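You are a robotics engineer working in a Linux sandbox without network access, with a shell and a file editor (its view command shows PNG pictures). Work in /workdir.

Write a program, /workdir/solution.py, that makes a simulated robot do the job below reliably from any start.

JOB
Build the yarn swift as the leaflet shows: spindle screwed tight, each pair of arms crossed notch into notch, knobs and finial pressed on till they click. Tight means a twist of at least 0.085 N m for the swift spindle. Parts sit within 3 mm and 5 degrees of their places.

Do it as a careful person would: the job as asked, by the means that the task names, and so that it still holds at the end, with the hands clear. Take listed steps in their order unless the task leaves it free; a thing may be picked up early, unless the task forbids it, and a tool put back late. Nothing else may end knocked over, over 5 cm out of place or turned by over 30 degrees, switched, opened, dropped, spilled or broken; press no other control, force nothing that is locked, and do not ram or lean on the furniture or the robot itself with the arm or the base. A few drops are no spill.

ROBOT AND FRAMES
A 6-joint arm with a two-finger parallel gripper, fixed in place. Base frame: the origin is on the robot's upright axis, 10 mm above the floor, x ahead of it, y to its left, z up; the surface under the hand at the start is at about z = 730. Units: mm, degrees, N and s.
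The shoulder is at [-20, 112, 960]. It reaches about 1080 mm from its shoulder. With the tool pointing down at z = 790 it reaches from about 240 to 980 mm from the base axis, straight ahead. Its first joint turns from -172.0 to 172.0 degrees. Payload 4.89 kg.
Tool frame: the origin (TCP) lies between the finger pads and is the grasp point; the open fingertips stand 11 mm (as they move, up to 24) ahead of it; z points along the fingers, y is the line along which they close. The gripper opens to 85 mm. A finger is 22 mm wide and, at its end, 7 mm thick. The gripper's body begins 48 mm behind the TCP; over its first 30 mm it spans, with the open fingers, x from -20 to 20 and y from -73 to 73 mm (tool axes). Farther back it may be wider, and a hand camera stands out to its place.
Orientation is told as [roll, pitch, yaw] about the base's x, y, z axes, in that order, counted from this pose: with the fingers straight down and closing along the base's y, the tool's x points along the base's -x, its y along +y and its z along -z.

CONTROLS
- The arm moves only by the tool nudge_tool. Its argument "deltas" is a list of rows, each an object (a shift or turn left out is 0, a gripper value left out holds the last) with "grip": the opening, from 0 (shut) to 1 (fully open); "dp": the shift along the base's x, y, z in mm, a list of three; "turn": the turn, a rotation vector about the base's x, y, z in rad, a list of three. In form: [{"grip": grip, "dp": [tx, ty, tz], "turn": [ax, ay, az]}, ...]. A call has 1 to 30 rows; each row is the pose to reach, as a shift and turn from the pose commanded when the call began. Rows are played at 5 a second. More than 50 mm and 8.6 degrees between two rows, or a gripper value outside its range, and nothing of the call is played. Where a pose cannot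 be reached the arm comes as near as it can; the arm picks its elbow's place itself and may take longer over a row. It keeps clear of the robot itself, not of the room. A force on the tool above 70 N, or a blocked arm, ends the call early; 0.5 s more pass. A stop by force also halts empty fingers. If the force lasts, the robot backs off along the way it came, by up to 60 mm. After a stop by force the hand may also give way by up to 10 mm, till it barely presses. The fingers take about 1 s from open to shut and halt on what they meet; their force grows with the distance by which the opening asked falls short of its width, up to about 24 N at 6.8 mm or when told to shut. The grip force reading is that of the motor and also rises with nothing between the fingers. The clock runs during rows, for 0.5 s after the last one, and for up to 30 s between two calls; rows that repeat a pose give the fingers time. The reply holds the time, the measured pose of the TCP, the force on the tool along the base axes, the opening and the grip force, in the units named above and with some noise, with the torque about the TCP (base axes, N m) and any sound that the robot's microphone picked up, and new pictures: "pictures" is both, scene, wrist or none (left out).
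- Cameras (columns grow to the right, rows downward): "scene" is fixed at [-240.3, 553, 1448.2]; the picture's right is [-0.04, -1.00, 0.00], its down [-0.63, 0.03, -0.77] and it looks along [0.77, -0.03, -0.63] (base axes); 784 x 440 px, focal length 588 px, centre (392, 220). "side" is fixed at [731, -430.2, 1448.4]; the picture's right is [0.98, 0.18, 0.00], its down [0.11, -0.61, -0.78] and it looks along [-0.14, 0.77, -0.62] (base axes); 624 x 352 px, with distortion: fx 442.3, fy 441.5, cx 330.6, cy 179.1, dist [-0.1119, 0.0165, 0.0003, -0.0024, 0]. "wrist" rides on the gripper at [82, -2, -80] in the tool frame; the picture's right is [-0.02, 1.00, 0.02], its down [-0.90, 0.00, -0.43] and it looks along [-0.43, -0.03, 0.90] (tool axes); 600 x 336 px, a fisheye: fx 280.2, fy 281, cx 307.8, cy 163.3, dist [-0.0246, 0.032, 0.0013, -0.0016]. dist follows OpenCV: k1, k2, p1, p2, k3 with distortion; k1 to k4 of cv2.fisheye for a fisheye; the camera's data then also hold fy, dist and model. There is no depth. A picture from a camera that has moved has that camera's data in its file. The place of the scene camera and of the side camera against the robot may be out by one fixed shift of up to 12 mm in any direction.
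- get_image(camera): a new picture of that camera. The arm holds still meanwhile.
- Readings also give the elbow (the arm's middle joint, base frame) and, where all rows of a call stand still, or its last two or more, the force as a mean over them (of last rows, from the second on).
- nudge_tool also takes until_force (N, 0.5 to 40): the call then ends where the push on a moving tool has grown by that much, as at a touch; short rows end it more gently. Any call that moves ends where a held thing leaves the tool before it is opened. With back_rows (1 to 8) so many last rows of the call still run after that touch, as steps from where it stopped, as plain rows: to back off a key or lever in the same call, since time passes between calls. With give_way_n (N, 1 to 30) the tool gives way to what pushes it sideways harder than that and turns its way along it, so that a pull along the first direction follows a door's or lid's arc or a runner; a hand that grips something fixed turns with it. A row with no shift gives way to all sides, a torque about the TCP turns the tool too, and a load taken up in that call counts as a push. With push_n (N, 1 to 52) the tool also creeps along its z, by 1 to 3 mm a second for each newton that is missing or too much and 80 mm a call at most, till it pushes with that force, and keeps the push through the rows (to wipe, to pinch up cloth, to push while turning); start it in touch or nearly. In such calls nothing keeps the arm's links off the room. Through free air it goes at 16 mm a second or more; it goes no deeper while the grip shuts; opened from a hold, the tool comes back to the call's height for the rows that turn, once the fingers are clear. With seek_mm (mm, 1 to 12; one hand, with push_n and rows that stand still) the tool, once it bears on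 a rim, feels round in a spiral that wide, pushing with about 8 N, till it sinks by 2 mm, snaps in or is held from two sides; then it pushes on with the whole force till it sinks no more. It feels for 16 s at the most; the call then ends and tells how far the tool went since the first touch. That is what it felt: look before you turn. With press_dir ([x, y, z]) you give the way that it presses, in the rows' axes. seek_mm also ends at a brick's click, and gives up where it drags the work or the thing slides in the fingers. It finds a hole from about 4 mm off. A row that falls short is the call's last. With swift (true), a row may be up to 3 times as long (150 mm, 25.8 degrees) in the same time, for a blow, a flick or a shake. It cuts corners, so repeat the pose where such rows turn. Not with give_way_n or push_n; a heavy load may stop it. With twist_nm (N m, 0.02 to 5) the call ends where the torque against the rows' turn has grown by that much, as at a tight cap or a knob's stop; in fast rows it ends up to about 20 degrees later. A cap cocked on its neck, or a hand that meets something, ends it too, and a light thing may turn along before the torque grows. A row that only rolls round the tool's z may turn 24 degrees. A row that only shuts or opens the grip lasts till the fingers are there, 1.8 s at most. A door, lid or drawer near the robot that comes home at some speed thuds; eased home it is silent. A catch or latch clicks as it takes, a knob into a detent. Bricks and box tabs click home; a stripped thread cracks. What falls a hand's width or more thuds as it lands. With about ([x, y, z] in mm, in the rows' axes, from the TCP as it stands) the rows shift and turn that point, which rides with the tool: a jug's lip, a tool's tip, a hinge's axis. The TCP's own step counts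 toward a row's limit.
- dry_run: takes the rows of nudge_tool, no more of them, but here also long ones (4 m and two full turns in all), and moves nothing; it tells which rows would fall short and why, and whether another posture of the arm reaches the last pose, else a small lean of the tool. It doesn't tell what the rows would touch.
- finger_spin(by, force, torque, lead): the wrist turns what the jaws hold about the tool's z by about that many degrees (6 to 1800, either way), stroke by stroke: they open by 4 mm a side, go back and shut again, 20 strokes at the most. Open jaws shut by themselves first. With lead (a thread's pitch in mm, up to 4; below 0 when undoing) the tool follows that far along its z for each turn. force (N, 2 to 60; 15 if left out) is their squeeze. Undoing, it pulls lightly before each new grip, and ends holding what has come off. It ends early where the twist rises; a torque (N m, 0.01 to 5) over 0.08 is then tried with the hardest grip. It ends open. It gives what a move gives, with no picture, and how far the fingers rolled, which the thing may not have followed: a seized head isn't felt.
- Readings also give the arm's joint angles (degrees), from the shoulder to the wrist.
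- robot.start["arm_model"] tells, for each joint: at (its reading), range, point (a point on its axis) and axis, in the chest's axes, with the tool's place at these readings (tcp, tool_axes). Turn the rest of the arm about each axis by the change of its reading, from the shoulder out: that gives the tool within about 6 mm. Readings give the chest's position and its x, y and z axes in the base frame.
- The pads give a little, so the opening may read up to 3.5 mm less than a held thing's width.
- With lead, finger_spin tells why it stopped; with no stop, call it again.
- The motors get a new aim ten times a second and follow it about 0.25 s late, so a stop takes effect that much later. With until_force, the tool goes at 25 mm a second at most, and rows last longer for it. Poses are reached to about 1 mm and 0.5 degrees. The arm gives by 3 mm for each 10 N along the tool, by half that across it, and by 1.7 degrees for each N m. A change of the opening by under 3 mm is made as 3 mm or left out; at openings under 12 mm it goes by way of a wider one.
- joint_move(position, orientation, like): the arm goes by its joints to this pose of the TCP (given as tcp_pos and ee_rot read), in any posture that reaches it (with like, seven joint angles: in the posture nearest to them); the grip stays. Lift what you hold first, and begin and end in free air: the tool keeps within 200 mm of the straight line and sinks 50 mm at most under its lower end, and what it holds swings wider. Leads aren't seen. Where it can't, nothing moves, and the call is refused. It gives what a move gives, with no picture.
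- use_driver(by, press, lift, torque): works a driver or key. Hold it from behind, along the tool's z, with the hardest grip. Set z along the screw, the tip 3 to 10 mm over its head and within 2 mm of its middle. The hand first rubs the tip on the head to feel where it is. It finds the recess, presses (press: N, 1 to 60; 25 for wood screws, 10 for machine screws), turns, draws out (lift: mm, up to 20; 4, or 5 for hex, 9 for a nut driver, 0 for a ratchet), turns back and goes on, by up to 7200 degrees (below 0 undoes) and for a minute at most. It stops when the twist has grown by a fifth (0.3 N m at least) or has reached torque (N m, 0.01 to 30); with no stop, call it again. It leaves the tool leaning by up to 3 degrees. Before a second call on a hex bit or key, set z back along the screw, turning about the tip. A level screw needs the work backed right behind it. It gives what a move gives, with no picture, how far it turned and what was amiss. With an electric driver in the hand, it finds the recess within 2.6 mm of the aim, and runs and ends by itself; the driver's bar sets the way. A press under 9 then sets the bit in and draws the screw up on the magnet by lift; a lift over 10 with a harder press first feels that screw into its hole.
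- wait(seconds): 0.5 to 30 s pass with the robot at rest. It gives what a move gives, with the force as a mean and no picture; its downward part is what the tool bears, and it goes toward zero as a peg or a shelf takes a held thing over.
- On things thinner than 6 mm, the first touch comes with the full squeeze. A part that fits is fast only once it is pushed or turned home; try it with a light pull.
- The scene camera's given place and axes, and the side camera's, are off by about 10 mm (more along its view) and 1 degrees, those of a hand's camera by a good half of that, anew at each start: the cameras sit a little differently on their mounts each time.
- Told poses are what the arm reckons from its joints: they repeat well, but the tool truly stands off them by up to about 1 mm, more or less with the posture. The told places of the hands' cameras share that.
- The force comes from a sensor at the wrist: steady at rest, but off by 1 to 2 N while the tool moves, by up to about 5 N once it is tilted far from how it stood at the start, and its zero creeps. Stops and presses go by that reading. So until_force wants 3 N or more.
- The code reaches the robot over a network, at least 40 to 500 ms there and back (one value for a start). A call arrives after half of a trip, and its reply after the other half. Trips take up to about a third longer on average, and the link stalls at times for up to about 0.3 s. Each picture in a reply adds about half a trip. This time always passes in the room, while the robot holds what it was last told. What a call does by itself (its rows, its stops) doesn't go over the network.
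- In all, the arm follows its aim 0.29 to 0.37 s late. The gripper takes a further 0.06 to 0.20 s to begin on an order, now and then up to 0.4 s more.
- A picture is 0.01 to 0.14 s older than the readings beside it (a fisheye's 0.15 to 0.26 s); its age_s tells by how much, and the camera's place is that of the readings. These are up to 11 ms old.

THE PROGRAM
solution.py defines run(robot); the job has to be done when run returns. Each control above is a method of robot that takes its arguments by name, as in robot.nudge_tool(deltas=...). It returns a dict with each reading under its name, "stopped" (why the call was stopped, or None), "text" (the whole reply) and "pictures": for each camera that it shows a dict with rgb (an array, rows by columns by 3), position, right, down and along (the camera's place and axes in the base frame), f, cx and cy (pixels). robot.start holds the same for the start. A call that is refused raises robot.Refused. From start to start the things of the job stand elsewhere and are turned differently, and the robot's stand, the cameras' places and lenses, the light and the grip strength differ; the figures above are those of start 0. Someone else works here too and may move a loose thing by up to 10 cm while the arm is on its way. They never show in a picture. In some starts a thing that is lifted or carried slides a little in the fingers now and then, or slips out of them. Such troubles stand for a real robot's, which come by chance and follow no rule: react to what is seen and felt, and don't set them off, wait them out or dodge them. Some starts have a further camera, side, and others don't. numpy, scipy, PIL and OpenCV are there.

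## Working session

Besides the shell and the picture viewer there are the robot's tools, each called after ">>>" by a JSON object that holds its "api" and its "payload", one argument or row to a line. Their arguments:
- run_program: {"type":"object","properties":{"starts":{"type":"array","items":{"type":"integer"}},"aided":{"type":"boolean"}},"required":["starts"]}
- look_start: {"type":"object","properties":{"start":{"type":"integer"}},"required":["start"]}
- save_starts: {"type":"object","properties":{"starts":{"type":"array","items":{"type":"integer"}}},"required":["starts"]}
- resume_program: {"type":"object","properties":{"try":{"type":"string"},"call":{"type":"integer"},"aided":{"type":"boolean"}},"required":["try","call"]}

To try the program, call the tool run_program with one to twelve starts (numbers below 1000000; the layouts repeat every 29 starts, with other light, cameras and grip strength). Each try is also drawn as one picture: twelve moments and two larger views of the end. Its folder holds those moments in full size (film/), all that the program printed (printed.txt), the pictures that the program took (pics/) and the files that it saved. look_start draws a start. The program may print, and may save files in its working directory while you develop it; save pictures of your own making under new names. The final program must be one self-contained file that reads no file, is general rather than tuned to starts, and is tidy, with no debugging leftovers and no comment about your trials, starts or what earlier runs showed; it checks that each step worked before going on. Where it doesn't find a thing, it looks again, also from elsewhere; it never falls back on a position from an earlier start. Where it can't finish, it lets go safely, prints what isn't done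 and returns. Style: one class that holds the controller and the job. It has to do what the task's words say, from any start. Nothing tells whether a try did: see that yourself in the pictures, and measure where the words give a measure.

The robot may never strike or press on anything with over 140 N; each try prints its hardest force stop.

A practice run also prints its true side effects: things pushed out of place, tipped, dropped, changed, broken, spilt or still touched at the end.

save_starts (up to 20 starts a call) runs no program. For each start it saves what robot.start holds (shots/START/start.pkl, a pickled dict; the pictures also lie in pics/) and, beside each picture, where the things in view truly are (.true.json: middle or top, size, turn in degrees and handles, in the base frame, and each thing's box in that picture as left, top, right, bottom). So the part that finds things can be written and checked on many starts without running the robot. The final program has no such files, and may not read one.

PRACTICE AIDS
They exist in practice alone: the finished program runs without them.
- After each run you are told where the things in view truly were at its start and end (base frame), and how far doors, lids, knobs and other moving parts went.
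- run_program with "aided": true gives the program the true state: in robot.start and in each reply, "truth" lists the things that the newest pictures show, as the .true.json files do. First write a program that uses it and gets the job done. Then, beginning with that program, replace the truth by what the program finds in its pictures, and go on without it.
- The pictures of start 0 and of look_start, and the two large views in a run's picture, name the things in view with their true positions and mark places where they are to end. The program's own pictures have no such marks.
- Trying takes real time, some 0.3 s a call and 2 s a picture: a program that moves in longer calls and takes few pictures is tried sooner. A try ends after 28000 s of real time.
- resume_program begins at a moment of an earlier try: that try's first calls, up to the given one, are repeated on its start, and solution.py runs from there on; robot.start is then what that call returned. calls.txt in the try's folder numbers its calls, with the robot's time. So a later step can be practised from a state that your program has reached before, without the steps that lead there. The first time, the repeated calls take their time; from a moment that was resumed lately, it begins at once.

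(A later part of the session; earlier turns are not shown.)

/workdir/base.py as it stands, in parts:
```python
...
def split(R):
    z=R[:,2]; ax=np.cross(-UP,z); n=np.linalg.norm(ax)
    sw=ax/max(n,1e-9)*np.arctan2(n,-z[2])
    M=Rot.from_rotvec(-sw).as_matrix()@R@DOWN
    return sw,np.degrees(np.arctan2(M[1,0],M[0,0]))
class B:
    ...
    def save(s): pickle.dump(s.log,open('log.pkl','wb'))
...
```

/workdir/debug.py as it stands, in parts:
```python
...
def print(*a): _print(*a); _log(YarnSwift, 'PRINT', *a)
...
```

>>> {"api": "run_program", "payload": {
  "starts": [145,147,148,150,151,153,154,155,156,157,159,204]
}}

```text
start 145: the program ran to its end; ended at 2190 s after 662 calls; force stops 0; side effects: none; picture: runs/041_start145/film.png
truly, at the start (base frame, mm): stone foot middle [618.0, 411.0, 754.0], turned 1.0 degrees; bearing ring middle [335.0, 333.0, 734.0], turned 158.0 degrees; cross arm middle [795.0, 362.0, 739.0], turned 49.0 degrees; cross arm middle [802.0, 294.0, 739.0], turned 49.0 degrees; cross arm middle [864.0, 273.0, 739.0], turned 58.0 degrees; cross arm middle [890.0, 158.0, 739.0], turned 28.0 degrees; cane sleeve middle [413.0, 645.0, 781.0], turned 75.0 degrees; cane stave middle [362.0, 447.0, 808.0], turned -44.0 degrees; cane stave middle [400.0, 494.0, 808.0], turned -51.0 degrees; cane stave middle [439.0, 541.0, 808.0], turned 135.0 degrees; cane stave middle [477.0, 588.0, 808.0], turned -180.0 degrees; top collar middle [604.0, 184.0, 736.0], turned 148.0 degrees; swift spindle middle [315.0, 576.0, 743.0], turned 66.0 degrees; stave knob middle [376.0, 698.0, 741.0], turned -54.0 degrees; stave knob middle [449.0, 906.0, 741.0], turned -44.0 degrees; stave knob middle [536.0, 635.0, 741.0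], turned 62.0 degrees
truly, at the end (base frame, mm): stone foot middle [618.0, 411.0, 754.0], turned 1.0 degrees; bearing ring middle [619.0, 411.0, 800.0], turned -146.0 degrees; cross arm middle [618.0, 411.0, 932.0], turned -79.0 degrees; cross arm middle [618.0, 411.0, 932.0], turned 11.0 degrees; cross arm middle [617.0, 411.0, 813.0], turned -78.0 degrees; cross arm middle [618.0, 411.0, 813.0], turned 11.0 degrees; cane sleeve middle [618.0, 410.0, 873.0], turned -46.0 degrees; cane stave middle [497.0, 388.0, 880.0], turned -160.0 degrees; cane stave middle [593.0, 532.0, 880.0], turned -144.0 degrees; cane stave middle [739.0, 434.0, 880.0], turned 41.0 degrees; cane stave middle [643.0, 291.0, 880.0], turned 71.0 degrees; top collar middle [618.0, 411.0, 947.0], turned 163.0 degrees; swift spindle middle [618.0, 411.0, 867.0], turned 40.0 degrees; stave knob middle [739.0, 434.0, 953.0], turned -161.0 degrees; stave knob middle [497.0, 388.0, 953.0], turned -175.0 degrees; stave knob middle [593.0, 532.0, 953.0], turned -39.0 degrees
The swift is built.

start 147: the program ran to its end; ended at 2117 s after 706 calls; force stops 0; side effects: none; picture: runs/041_start147/film.png
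truly, at the start (base frame, mm): stone foot middle [656.0, 574.0, 761.0], turned -130.0 degrees; bearing ring middle [520.0, 485.0, 741.0], turned 109.0 degrees; cross arm middle [769.0, 409.0, 746.0], turned 36.0 degrees; cross arm middle [744.0, 306.0, 746.0], turned 45.0 degrees; cross arm middle [803.0, 295.0, 746.0], turned 44.0 degrees; cross arm middle [941.0, 260.0, 746.0], turned 19.0 degrees; cane sleeve middle [379.0, 816.0, 789.0], turned 104.0 degrees; cane stave middle [408.0, 643.0, 817.0], turned 39.0 degrees; cane stave middle [461.0, 676.0, 817.0], turned 30.0 degrees; cane stave middle [514.0, 709.0, 817.0], turned -114.0 degrees; cane stave middle [567.0, 741.0, 817.0], turned -116.0 degrees; top collar middle [454.0, 889.0, 743.0], turned -31.0 degrees; swift spindle middle [291.0, 605.0, 751.0], turned 123.0 degrees; stave knob middle [465.0, 517.0, 748.0], turned 107.0 degrees; stave knob middle [430.0, 421.0, 748.0], turned -147.0 degrees; stave knob middle [519.0, 611.0, 748.0], turned -50.0 degrees
truly, at the end (base frame, mm): stone foot middle [656.0, 574.0, 761.0], turned -130.0 degrees; bearing ring middle [657.0, 574.0, 809.0], turned 131.0 degrees; cross arm middle [656.0, 573.0, 822.0], turned -45.0 degrees; cross arm middle [656.0, 573.0, 945.0], turned -134.0 degrees; cross arm middle [656.0, 573.0, 945.0], turned -45.0 degrees; cross arm middle [656.0, 574.0, 822.0], turned -134.0 degrees; cane sleeve middle [656.0, 574.0, 884.0], turned -13.0 degrees; cane stave middle [567.0, 483.0, 891.0], turned -71.0 degrees; cane stave middle [745.0, 665.0, 891.0], turned -70.0 degrees; cane stave middle [566.0, 663.0, 891.0], turned 141.0 degrees; cane stave middle [747.0, 484.0, 891.0], turned 127.0 degrees; top collar middle [656.0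, 574.0, 961.0], turned -42.0 degrees; swift spindle middle [656.0, 574.0, 878.0], turned 77.0 degrees; stave knob middle [566.0, 663.0, 967.0], turned 14.0 degrees; stave knob middle [745.0, 665.0, 967.0], turned 129.0 degrees; stave knob middle [747.0, 484.0, 967.0], turned -134.0 degrees
Setback: the fingers closed to 0.0 mm on the arm.
The swift is built.

start 148: the program ran to its end; ended at 1983 s after 672 calls; force stops 0; side effects: none; picture: runs/041_start148/film.png
truly, at the start (base frame, mm): stone foot middle [548.0, -345.0, 765.0], turned -15.0 degrees; bearing ring middle [798.0, -197.0, 747.0], turned -155.0 degrees; cross arm middle [707.0, -669.0, 752.0], turned 5.0 degrees; cross arm middle [643.0, -476.0, 752.0], turned -3.0 degrees; cross arm middle [723.0, -538.0, 752.0], turned -6.0 degrees; cross arm middle [553.0, -596.0, 752.0], turned 9.0 degrees; cane sleeve middle [491.0, 62.0, 790.0], turned 21.0 degrees; cane stave middle [660.0, -72.0, 815.0], turned 44.0 degrees; cane stave middle [714.0, -61.0, 815.0], turned -78.0 degrees; cane stave middle [769.0, -50.0, 815.0], turned -27.0 degrees; cane stave middle [823.0, -38.0, 815.0], turned -116.0 degrees; top collar middle [608.0, -233.0, 749.0], turned -20.0 degrees; swift spindle middle [610.0, 103.0, 756.0], turned 133.0 degrees; stave knob middle [456.0, -105.0, 753.0], turned -51.0 degrees; stave knob middle [710.0, -245.0, 753.0], turned 66.0 degrees; stave knob middle [873.0, 82.0, 753.0], turned 17.0 degrees
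truly, at the end (base frame, mm): stone foot middle [548.0, -345.0, 765.0], turned -15.0 degrees; bearing ring middle [547.0, -346.0, 807.0], turned -179.0 degrees; cross arm middle [548.0, -346.0, 929.0], turned -168.0 degrees; cross arm middle [548.0, -346.0, 929.0], turned -78.0 degrees; cross arm middle [548.0, -346.0, 819.0], turned -168.0 degrees; cross arm middle [548.0, -346.0, 819.0], turned -79.0 degrees; cane sleeve middle [548.0, -346.0, 874.0], turned -111.0 degrees; cane stave middle [437.0, -370.0, 881.0], turned -83.0 degrees; cane stave middle [658.0, -322.0, 881.0], turned 168.0 degrees; cane stave middle [571.0, -457.0, 881.0], turned -137.0 degrees; cane stave middle [525.0, -235.0, 881.0], turned 104.0 degrees; top collar middle [548.0, -346.0, 943.0], turned 90.0 degrees; swift spindle middle [548.0, -345.0, 869.0], turned -11.0 degrees; stave knob middle [658.0, -322.0, 948.0], turned -149.0 degrees; stave knob middle [437.0, -370.0, 948.0], turned -63.0 degrees; stave knob middle [571.0, -456.0, 948.0], turned -113.0 degrees
Setback: the arm is no longer where it was seen.
The swift is built.

start 150: the program ran to its end; ended at 2316 s after 689 calls; force stops 0; side effects: none; picture: runs/041_start150/film.png
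truly, at the start (base frame, mm): stone foot middle [515.0, -206.0, 772.0], turned 87.0 degrees; bearing ring middle [630.0, -6.0, 752.0], turned -12.0 degrees; cross arm middle [609.0, -453.0, 757.0], turned -2.0 degrees; cross arm middle [721.0, -524.0, 757.0], turned 4.0 degrees; cross arm middle [704.0, -585.0, 757.0], turned 3.0 degrees; cross arm middle [560.0, -641.0, 757.0], turned -18.0 degrees; cane sleeve middle [834.0, 1.0, 799.0], turned 13.0 degrees; cane stave middle [623.0, -116.0, 826.0], turned 59.0 degrees; cane stave middle [683.0, -125.0, 826.0], turned 88.0 degrees; cane stave middle [743.0, -135.0, 826.0], turned -152.0 degrees; cane stave middle [803.0, -144.0, 826.0], turned 138.0 degrees; top collar middle [499.0, -73.0, 754.0], turned 46.0 degrees; swift spindle middle [886.0, 189.0, 761.0], turned 144.0 degrees; stave knob middle [844.0, -37.0, 759.0], turned -13.0 degrees; stave knob middle [765.0, 69.0, 759.0], turned -11.0 degrees; stave knob middle [692.0, -244.0, 759.0], turned 106.0 degrees
truly, at the end (base frame, mm): stone foot middle [515.0, -206.0, 772.0], turned 87.0 degrees; bearing ring middle [514.0, -206.0, 818.0], turned -85.0 degrees; cross arm middle [514.0, -206.0, 831.0], turned 65.0 degrees; cross arm middle [515.0, -206.0, 831.0], turned -25.0 degrees; cross arm middle [515.0, -206.0, 951.0], turned 65.0 degrees; cross arm middle [515.0, -206.0, 951.0], turned -25.0 degrees; cane sleeve middle [514.0, -206.0, 891.0], turned 78.0 degrees; cane stave middle [567.0, -94.0, 898.0], turned 133.0 degrees; cane stave middle [462.0, -318.0, 898.0], turned 145.0 degrees; cane stave middle [402.0, -154.0, 898.0], turned -71.0 degrees; cane stave middle [627.0, -258.0, 898.0], turned -161.0 degrees; top collar middle [515.0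, -205.0, 967.0], turned 63.0 degrees; swift spindle middle [515.0, -206.0, 886.0], turned 19.0 degrees; stave knob middle [627.0, -258.0, 972.0], turned 131.0 degrees; stave knob middle [462.0, -318.0, 972.0], turned 41.0 degrees; stave knob middle [402.0, -154.0, 972.0], turned -146.0 degrees
Setback: the knob has shifted in the fingers.
The swift is built.

start 151: the program ran to its end; ended at 1925 s after 664 calls; force stops 0; side effects: none; picture: runs/041_start151/film.png
truly, at the start (base frame, mm): 
truly, at the end (base frame, mm): stone foot middle [634.0, 370.0, 760.0], turned -99.0 degrees; bearing ring middle [635.0, 370.0, 804.0], turned 128.0 degrees; cross arm middle [635.0, 370.0, 930.0], turned 77.0 degrees; cross arm middle [635.0, 370.0, 816.0], turned -14.0 degrees; cross arm middle [635.0, 370.0, 816.0], turned -104.0 degrees; cross arm middle [635.0, 370.0, 930.0], turned -14.0 degrees; cane sleeve middle [635.0, 370.0, 873.0], turned -20.0 degrees; cane stave middle [521.0, 398.0, 880.0], turned -20.0 degrees; cane stave middle [749.0, 342.0, 880.0], turned -149.0 degrees; cane stave middle [662.0, 484.0, 880.0], turned 88.0 degrees; cane stave middle [607.0, 256.0, 880.0], turned -55.0 degrees; top collar middle [634.0, 370.0, 944.0], turned 91.0 degrees; swift spindle middle [634.0, 370.0, 868.0], turned 52.0 degrees; stave knob middle [748.0, 342.0, 950.0], turned 33.0 degrees; stave knob middle [607.0, 256.0, 950.0], turned -98.0 degrees; stave knob middle [662.0, 484.0, 950.0], turned -32.0 degrees
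The swift is built.

start 153: the program ran to its end; ended at 2435 s after 740 calls; force stops 0; side effects: none; picture: runs/041_start153/film.png
truly, at the start (base frame, mm): stone foot middle [601.0, 631.0, 757.0], turned 70.0 degrees; bearing ring middle [481.0, 535.0, 737.0], turned -99.0 degrees; cross arm middle [430.0, 360.0, 742.0], turned -47.0 degrees; cross arm middle [762.0, 467.0, 742.0], turned 46.0 degrees; cross arm middle [769.0, 380.0, 742.0], turned 35.0 degrees; cross arm middle [780.0, 283.0, 742.0], turned 38.0 degrees; cane sleeve middle [382.0, 489.0, 785.0], turned -112.0 degrees; cane stave middle [309.0, 594.0, 814.0], turned 148.0 degrees; cane stave middle [343.0, 647.0, 814.0], turned 38.0 degrees; cane stave middle [377.0, 701.0, 814.0], turned -21.0 degrees; cane stave middle [411.0, 754.0, 814.0], turned -154.0 degrees; top collar middle [149.0, 645.0, 739.0], turned -101.0 degrees; swift spindle middle [193.0, 740.0, 747.0], turned -88.0 degrees; stave knob middle [300.0, 857.0, 744.0], turned 69.0 degrees; stave knob middle [366.0, 812.0, 744.0], turned -109.0 degrees; stave knob middle [467.0, 609.0, 744.0], turned -1.0 degrees
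truly, at the end (base frame, mm): stone foot middle [601.0, 631.0, 757.0], turned 70.0 degrees; bearing ring middle [601.0, 630.0, 806.0], turned -76.0 degrees; cross arm middle [601.0, 630.0, 944.0], turned -37.0 degrees; cross arm middle [602.0, 630.0, 819.0], turned -127.0 degrees; cross arm middle [601.0, 630.0, 819.0], turned -37.0 degrees; cross arm middle [602.0, 630.0, 944.0], turned -127.0 degrees; cane sleeve middle [602.0, 630.0, 882.0], turned 150.0 degrees; cane stave middle [524.0, 527.0, 889.0], turned 40.0 degrees; cane stave middle [499.0, 708.0, 889.0], turned -61.0 degrees; cane stave middle [680.0, 733.0, 889.0], turned -115.0 degrees; cane stave middle [704.0, 551.0, 889.0], turned 114.0 degrees; top collar middle [601.0, 631.0, 960.0], turned -90.0 degrees; swift spindle middle [601.0, 631.0, 876.0], turned -59.0 degrees; stave knob middle [680.0, 733.0, 966.0], turned -11.0 degrees; stave knob middle [499.0, 708.0, 966.0], turned 136.0 degrees; stave knob middle [704.0, 551.0, 966.0], turned -61.0 degrees
Setback: the knob has shifted in the fingers.
The swift is built.

start 154: the program ran to its end; ended at 2354 s after 810 calls; force stops 0; side effects: none; picture: runs/041_start154/film.png
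truly, at the start (base frame, mm): 
truly, at the end (base frame, mm): stone foot middle [605.0, 577.0, 769.0], turned -132.0 degrees; bearing ring middle [605.0, 578.0, 819.0], turned 142.0 degrees; cross arm middle [605.0, 576.0, 960.0], turned 173.0 degrees; cross arm middle [605.0, 577.0, 833.0], turned 84.0 degrees; cross arm middle [606.0, 576.0, 833.0], turned 174.0 degrees; cross arm middle [605.0, 577.0, 960.0], turned 84.0 degrees; cane sleeve middle [606.0, 576.0, 897.0], turned -61.0 degrees; cane stave middle [737.0, 562.0, 904.0], turned 62.0 degrees; cane stave middle [592.0, 445.0, 904.0], turned -74.0 degrees; cane stave middle [619.0, 708.0, 904.0], turned 146.0 degrees; cane stave middle [474.0, 592.0, 904.0], turned -104.0 degrees; top collar middle [605.0, 578.0, 977.0], turned -122.0 degrees; swift spindle middle [605.0, 577.0, 890.0], turned -5.0 degrees; stave knob middle [592.0, 445.0, 983.0], turned 110.0 degrees; stave knob middle [737.0, 562.0, 983.0], turned 49.0 degrees; stave knob middle [619.0, 708.0, 983.0], turned 71.0 degrees
Setback: stopped in row 6: the held thing left the tool; the commanded pose is now the measured one.
Setback: stopped in row 16: the held thing left the tool; the commanded pose is now the measured one.
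Setback: stopped in row 7: the held thing left the tool; the commanded pose is now the measured one.
Setback: the finial did not go on.
The swift is built.

start 155: the program ran to its end; ended at 1902 s after 653 calls; force stops 0; side effects: none; picture: runs/041_start155/film.png
truly, at the start (base frame, mm): 
truly, at the end (base frame, mm): stone foot middle [597.0, 398.0, 758.0], turned 172.0 degrees; bearing ring middle [598.0, 398.0, 804.0], turned 113.0 degrees; cross arm middle [596.0, 398.0, 817.0], turned -73.0 degrees; cross arm middle [597.0, 399.0, 817.0], turned 17.0 degrees; cross arm middle [597.0, 399.0, 935.0], turned -73.0 degrees; cross arm middle [597.0, 399.0, 935.0], turned 16.0 degrees; cane sleeve middle [597.0, 398.0, 876.0], turned 152.0 degrees; cane stave middle [560.0, 515.0, 883.0], turned -101.0 degrees; cane stave middle [480.0, 364.0, 883.0], turned 45.0 degrees; cane stave middle [714.0, 433.0, 883.0], turned 168.0 degrees; cane stave middle [633.0, 282.0, 883.0], turned 170.0 degrees; top collar middle [597.0, 399.0, 950.0], turned -83.0 degrees; swift spindle middle [597.0, 398.0, 870.0], turned -163.0 degrees; stave knob middle [714.0, 433.0, 956.0], turned -143.0 degrees; stave knob middle [480.0, 364.0, 956.0], turned 168.0 degrees; stave knob middle [633.0, 282.0, 956.0], turned -6.0 degrees
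The swift is built.

start 156: the program ran to its end; ended at 2027 s after 685 calls; force stops 0; side effects: none; picture: runs/041_start156/film.png
truly, at the start (base frame, mm): stone foot middle [544.0, 459.0, 765.0], turned -43.0 degrees; bearing ring middle [686.0, 470.0, 746.0], turned 14.0 degrees; cross arm middle [677.0, 360.0, 751.0], turned 35.0 degrees; cross arm middle [729.0, 270.0, 751.0], turned 53.0 degrees; cross arm middle [759.0, 186.0, 751.0], turned 48.0 degrees; cross arm middle [832.0, 162.0, 751.0], turned 53.0 degrees; cane sleeve middle [355.0, 726.0, 791.0], turned 139.0 degrees; cane stave middle [311.0, 447.0, 817.0], turned -99.0 degrees; cane stave middle [319.0, 504.0, 817.0], turned -129.0 degrees; cane stave middle [328.0, 562.0, 817.0], turned 138.0 degrees; cane stave middle [337.0, 619.0, 817.0], turned 67.0 degrees; top collar middle [386.0, 849.0, 748.0], turned 32.0 degrees; swift spindle middle [243.0, 372.0, 755.0], turned -47.0 degrees; stave knob middle [517.0, 301.0, 753.0], turned 69.0 degrees; stave knob middle [483.0, 546.0, 753.0], turned 9.0 degrees; stave knob middle [496.0, 607.0, 753.0], turned -64.0 degrees
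truly, at the end (base frame, mm): stone foot middle [544.0, 459.0, 765.0], turned -43.0 degrees; bearing ring middle [544.0, 459.0, 810.0], turned -108.0 degrees; cross arm middle [544.0, 459.0, 822.0], turned 165.0 degrees; cross arm middle [543.0, 459.0, 822.0], turned 75.0 degrees; cross arm middle [544.0, 459.0, 936.0], turned 164.0 degrees; cross arm middle [543.0, 459.0, 936.0], turned 75.0 degrees; cane sleeve middle [543.0, 459.0, 879.0], turned -152.0 degrees; cane stave middle [658.0, 427.0, 886.0], turned -27.0 degrees; cane stave middle [513.0, 345.0, 886.0], turned -44.0 degrees; cane stave middle [574.0, 573.0, 886.0], turned -153.0 degrees; cane stave middle [430.0, 491.0, 886.0], turned 136.0 degrees; top collar middle [543.0, 459.0, 951.0], turned 9.0 degrees; swift spindle middle [544.0, 459.0, 874.0], turned 34.0 degrees; stave knob middle [658.0, 427.0, 956.0], turned 101.0 degrees; stave knob middle [430.0, 491.0, 956.0], turned -159.0 degrees; stave knob middle [513.0, 345.0, 956.0], turned 16.0 degrees
The swift is built.

start 157: the program ran to its end; ended at 2041 s after 679 calls; force stops 0; side effects: none; picture: runs/041_start157/film.png
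truly, at the start (base frame, mm): 
truly, at the end (base frame, mm): stone foot middle [560.0, 499.0, 764.0], turned -92.0 degrees; bearing ring middle [560.0, 499.0, 809.0], turned -167.0 degrees; cross arm middle [560.0, 499.0, 822.0], turned 108.0 degrees; cross arm middle [560.0, 499.0, 822.0], turned 19.0 degrees; cross arm middle [560.0, 499.0, 939.0], turned -72.0 degrees; cross arm middle [560.0, 499.0, 939.0], turned 19.0 degrees; cane sleeve middle [560.0, 499.0, 880.0], turned 17.0 degrees; cane stave middle [446.0, 460.0, 887.0], turned -83.0 degrees; cane stave middle [674.0, 538.0, 887.0], turned 144.0 degrees; cane stave middle [521.0, 614.0, 887.0], turned -124.0 degrees; cane stave middle [598.0, 384.0, 887.0], turned -5.0 degrees; top collar middle [560.0, 499.0, 954.0], turned -99.0 degrees; swift spindle middle [560.0, 499.0, 875.0], turned 13.0 degrees; stave knob middle [521.0, 614.0, 959.0], turned -95.0 degrees; stave knob middle [674.0, 538.0, 959.0], turned -177.0 degrees; stave knob middle [598.0, 384.0, 959.0], turned -6.0 degrees
The swift is built.

start 159: the program ran to its end; ended at 2425 s after 832 calls; force stops 0; side effects: none; picture: runs/041_start159/film.png
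truly, at the start (base frame, mm): stone foot middle [668.0, -189.0, 769.0], turned 17.0 degrees; bearing ring middle [490.0, -214.0, 750.0], turned -4.0 degrees; cross arm middle [522.0, -353.0, 755.0], turned -179.0 degrees; cross arm middle [706.0, -408.0, 755.0], turned 23.0 degrees; cross arm middle [795.0, -481.0, 755.0], turned -178.0 degrees; cross arm middle [683.0, -542.0, 755.0], turned 8.0 degrees; cane sleeve middle [584.0, 138.0, 794.0], turned 167.0 degrees; cane stave middle [570.0, 18.0, 820.0], turned 56.0 degrees; cane stave middle [627.0, 14.0, 820.0], turned -127.0 degrees; cane stave middle [684.0, 11.0, 820.0], turned 112.0 degrees; cane stave middle [741.0, 8.0, 820.0], turned 161.0 degrees; top collar middle [514.0, 226.0, 752.0], turned 45.0 degrees; swift spindle middle [738.0, 168.0, 759.0], turned -168.0 degrees; stave knob middle [524.0, -151.0, 757.0], turned 121.0 degrees; stave knob middle [962.0, 123.0, 757.0], turned -96.0 degrees; stave knob middle [801.0, -50.0, 757.0], turned 58.0 degrees
truly, at the end (base frame, mm): stone foot middle [670.0, -187.0, 769.0], turned 17.0 degrees; bearing ring middle [670.0, -187.0, 812.0], turned 70.0 degrees; cross arm middle [670.0, -187.0, 825.0], turned -90.0 degrees; cross arm middle [670.0, -188.0, 825.0], turned -180.0 degrees; cross arm middle [670.0, -188.0, 937.0], turned -90.0 degrees; cross arm middle [670.0, -188.0, 937.0], turned 0.0 degrees; cane sleeve middle [670.0, -188.0, 881.0], turned -133.0 degrees; cane stave middle [669.0, -304.0, 887.0], turned 122.0 degrees; cane stave middle [786.0, -187.0, 887.0], turned -63.0 degrees; cane stave middle [554.0, -188.0, 887.0], turned -162.0 degrees; cane stave middle [670.0, -72.0, 887.0], turned -125.0 degrees; top collar middle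 [670.0, -187.0, 951.0], turned -11.0 degrees; swift spindle middle [670.0, -187.0, 875.0], turned -66.0 degrees; stave knob middle [670.0, -304.0, 956.0], turned -111.0 degrees; stave knob middle [554.0, -188.0, 956.0], turned -23.0 degrees; stave knob middle [670.0, -72.0, 956.0], turned 145.0 degrees
Setback: stopped in row 6: the held thing left the tool; the commanded pose is now the measured one.
Setback: stopped in row 7: the held thing left the tool; the commanded pose is now the measured one.
Setback: the fingers closed to 0.0 mm on the arm.
Setback: stopped in row 7: the held thing left the tool; the commanded pose is now the measured one.
The swift is built.

start 204: the program ran to its end; ended at 1967 s after 663 calls; force stops 0; side effects: none; picture: runs/041_start204/film.png
truly, at the start (base frame, mm): 
truly, at the end (base frame, mm): stone foot middle [687.0, 416.0, 765.0], turned 162.0 degrees; bearing ring middle [688.0, 416.0, 807.0], turned 85.0 degrees; cross arm middle [687.0, 416.0, 819.0], turned 77.0 degrees; cross arm middle [687.0, 416.0, 819.0], turned 166.0 degrees; cross arm middle [687.0, 416.0, 928.0], turned -103.0 degrees; cross arm middle [687.0, 416.0, 928.0], turned -14.0 degrees; cane sleeve middle [687.0, 416.0, 874.0], turned 43.0 degrees; cane stave middle [578.0, 443.0, 880.0], turned -76.0 degrees; cane stave middle [713.0, 526.0, 880.0], turned -129.0 degrees; cane stave middle [797.0, 389.0, 880.0], turned 178.0 degrees; cane stave middle [662.0, 306.0, 880.0], turned 71.0 degrees; top collar middle [687.0, 416.0, 942.0], turned -40.0 degrees; swift spindle middle [687.0, 416.0, 868.0], turned -50.0 degrees; stave knob middle [578.0, 443.0, 947.0], turned 27.0 degrees; stave knob middle [713.0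, 526.0, 947.0], turned -78.0 degrees; stave knob middle [662.0, 306.0, 947.0], turned -125.0 degrees
The swift is built.
```

```bash
cd /workdir; ls runs/041_start145 runs/041_start145/film; python3 -c "
from PIL import Image
import glob
for f in sorted(glob.glob('runs/041_start145/film/*'))+['runs/041_start145/film.png']:
    try: print(f, Image.open(f).size)
    except Exception as e: print(f,e)
"; head -5 runs/041_start145/calls.txt; tail -3 runs/041_start145/calls.txt
```

```text
runs/041_start145:
calls.txt
film
film.png
pics
printed.txt
solution.py

runs/041_start145/film:
00_0s.png
01_40s.png
02_83s.png
03_208s.png
04_300s.png
05_529s.png
06_731s.png
07_1017s.png
08_1334s.png
09_1652s.png
10_1932s.png
11_2190s.png
runs/041_start145/film/00_0s.png (640, 400)
runs/041_start145/film/01_40s.png (640, 400)
runs/041_start145/film/02_83s.png (640, 400)
runs/041_start145/film/03_208s.png (640, 400)
runs/041_start145/film/04_300s.png (640, 400)
runs/041_start145/film/05_529s.png (640, 400)
runs/041_start145/film/06_731s.png (640, 400)
runs/041_start145/film/07_1017s.png (640, 400)
runs/041_start145/film/08_1334s.png (640, 400)
runs/041_start145/film/09_1652s.png (640, 400)
runs/041_start145/film/10_1932s.png (640, 400)
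runs/041_start145/film/11_2190s.png (640, 400)
runs/041_start145/film.png (1280, 1000)
1 3.1 s nudge_tool
2 3.6 s get_image
3 7.7 s nudge_tool
4 8.2 s get_image
5 12.3 s nudge_tool
660 2182.1 s nudge_tool
661 2185.1 s nudge_tool
662 2189.7 s nudge_tool
```

View /workdir/runs/041_start154/film.png

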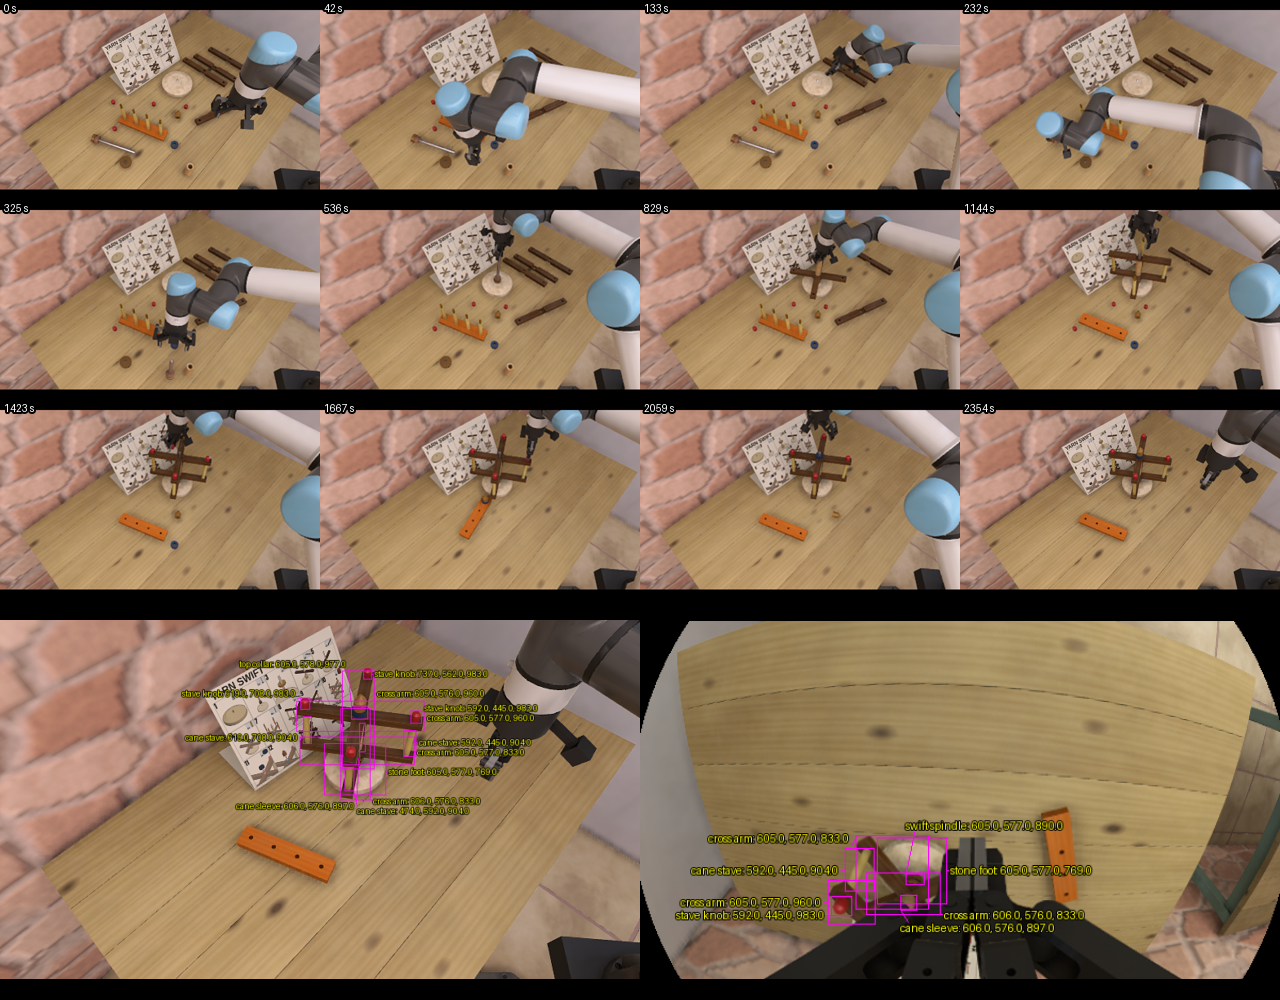

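```bash
cd /workdir && python3 - <<'E'
from PIL import Image, ImageDraw
import glob
S=[145,147,148,150,151,153,154,155,156,157,159,204]
for part in (0,1):
    W=Image.new('RGB',(1920,800))
    for i,s in enumerate(S[part*6:part*6+6]):
        f=sorted(glob.glob(f'runs/041_start{s}/film/*'))[-1]
        im=Image.open(f).convert('RGB')
        ImageDraw.Draw(im).text((300,5),str(s),fill=(255,255,0))
        W.paste(im,((i%3)*640,(i//3)*400))
    W.save(f'/tmp/ends{part}.png')
E
cat runs/041_start154/printed.txt | cut -c1-200 | head; ls runs/041_start154/pics | tail -8
```

```text
Setback: stopped in row 6: the held thing left the tool; the commanded pose is now the measured one.
Setback: stopped in row 16: the held thing left the tool; the commanded pose is now the measured one.
Setback: stopped in row 7: the held thing left the tool; the commanded pose is now the measured one.
Setback: the finial did not go on.
The swift is built.
848_wrist.json
848_wrist.png
854_wrist.json
854_wrist.png
856_wrist.json
856_wrist.png
858_wrist.json
858_wrist.png
```

View /tmp/ends0.png

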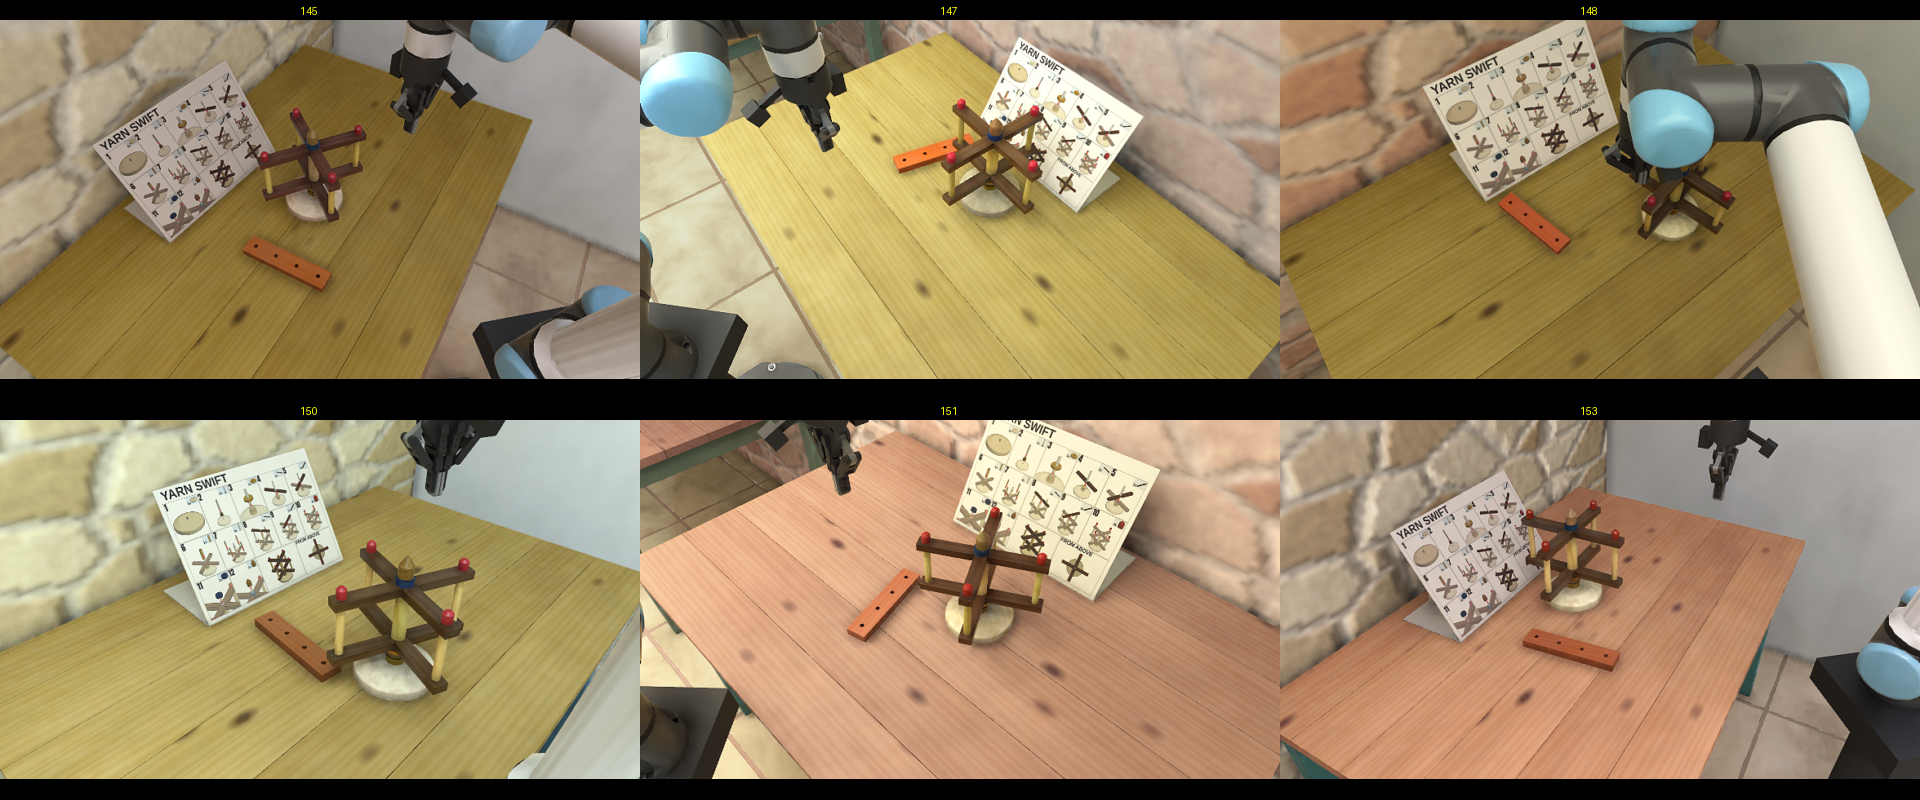

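View /tmp/ends1.png

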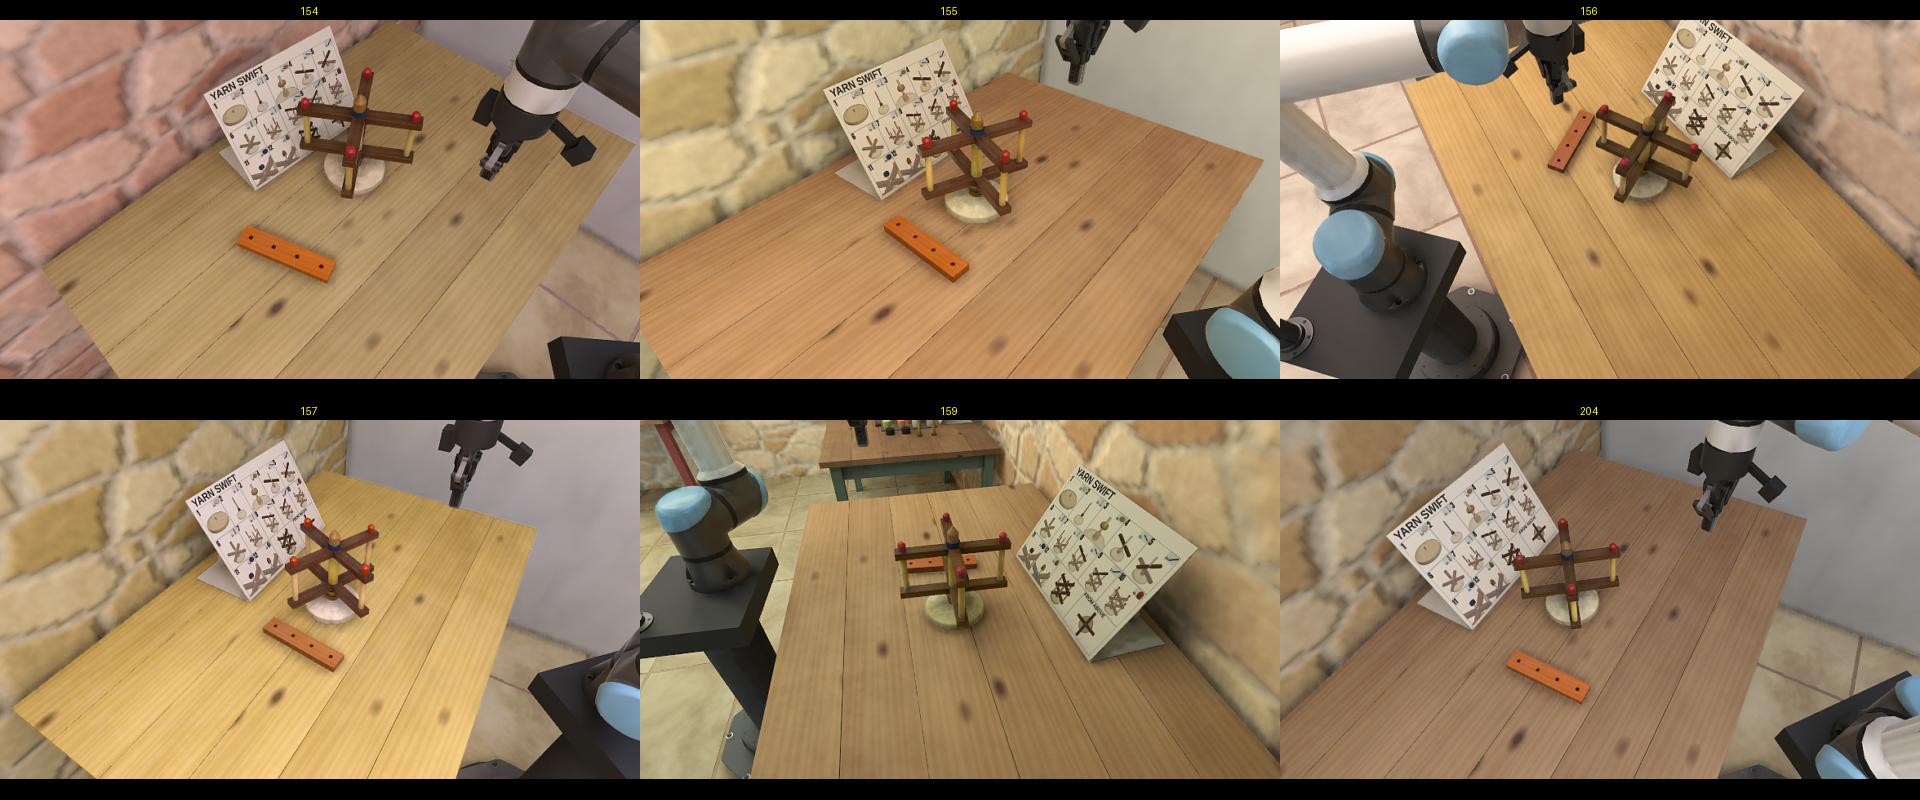

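```bash
cd /workdir && python3 - <<'E'
from PIL import Image
import glob, numpy as np
fs=sorted(glob.glob('runs/041_start148/pics/*_wrist.png'),key=lambda f:int(f.split('/')[-1].split('_')[0]))[-4:]
W=Image.new('RGB',(1800,1008))
for i,f in enumerate(fs):
    W.paste(Image.open(f).convert('RGB').resize((900,504),Image.LANCZOS),((i%2)*900,(i//2)*504))
W.save('/tmp/e148.png'); print(fs)
# z of: foot, ring, lower arms, sleeve, staves, upper arms, collar, spindle, knobs
Z={145:(754,800,813,873,880,932,947,867,953),147:(761,809,822,884,891,945,961,878,967),148:(765,807,819,874,881,929,943,869,948),
150:(772,818,831,891,898,951,967,886,972),151:(760,804,816,873,880,930,944,868,950),153:(757,806,819,882,889,944,960,876,966),
154:(769,819,833,897,904,960,977,890,983),155:(758,804,817,876,883,935,950,870,956),156:(765,810,822,879,886,936,951,874,956),
157:(764,809,822,880,887,939,954,875,959),159:(769,812,825,881,887,937,951,875,956),204:(765,807,819,874,880,928,942,868,947)}
nom=np.array([23.35,69.2,82.2,141.2,148.85,200.2,215.2,135.4,220.4])-23.35
for s,z in Z.items():
    d=np.array(z)-z[0]; k=d@nom/(nom@nom)
    print(s,round(k,3),np.round(d-k*nom,1))
E
cmp solution.py runs/041_start148/solution.py && echo "solution.py is the build that ran"
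```

```text
['runs/041_start148/pics/706_wrist.png', 'runs/041_start148/pics/713_wrist.png', 'runs/041_start148/pics/715_wrist.png', 'runs/041_start148/pics/717_wrist.png']
145 1.007 [ 0.  -0.2 -0.3  0.3 -0.4 -0.1 -0.2  0.1  0.5]
147 1.042 [ 0.   0.2 -0.3  0.2 -0.8 -0.3  0.   0.2  0.6]
148 0.927 [ 0.  -0.5 -0.6 -0.2 -0.3  0.1  0.2  0.1  0.3]
150 1.013 [ 0.  -0.4 -0.6 -0.4 -1.1 -0.1  0.7  0.5  0.4]
151 0.961 [ 0.  -0.  -0.5 -0.2 -0.6  0.1 -0.3  0.4  0.7]
153 1.059 [ 0.   0.5 -0.3  0.2 -0.8 -0.2 -0.1  0.4  0.4]
154 1.083 [ 0.   0.3  0.3  0.4 -0.9 -0.5  0.2 -0.3  0.6]
155 1.001 [ 0.   0.1  0.1 -0.  -0.7 -0.1 -0.1 -0.2  0.7]
156 0.969 [ 0.   0.6 -0.  -0.1 -0.6 -0.3  0.2  0.5  0.1]
157 0.988 [ 0.  -0.3 -0.2 -0.5 -1.   0.2  0.4  0.3  0.3]
159 0.948 [ 0.  -0.5  0.2  0.3 -1.   0.3  0.1 -0.2  0.2]
204 0.922 [ 0.  -0.3 -0.2  0.4 -0.7 -0.   0.2 -0.3  0.4]
solution.py is the build that ran
```

View /tmp/e148.png

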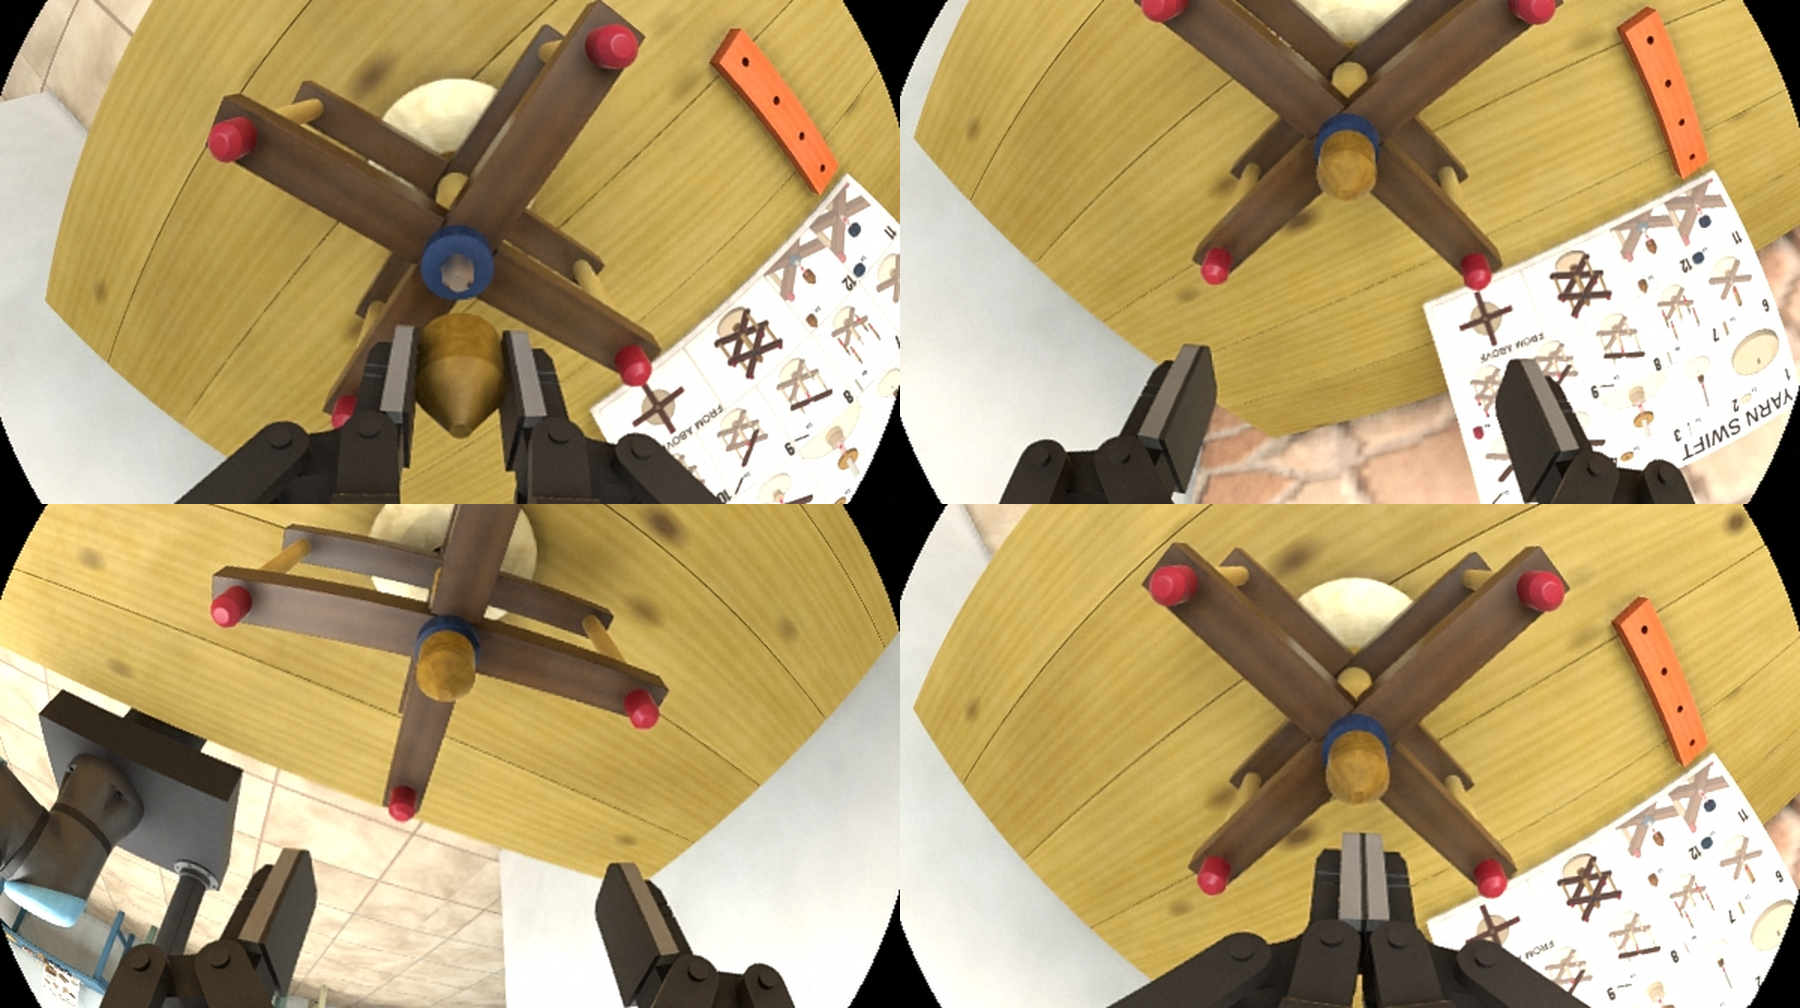

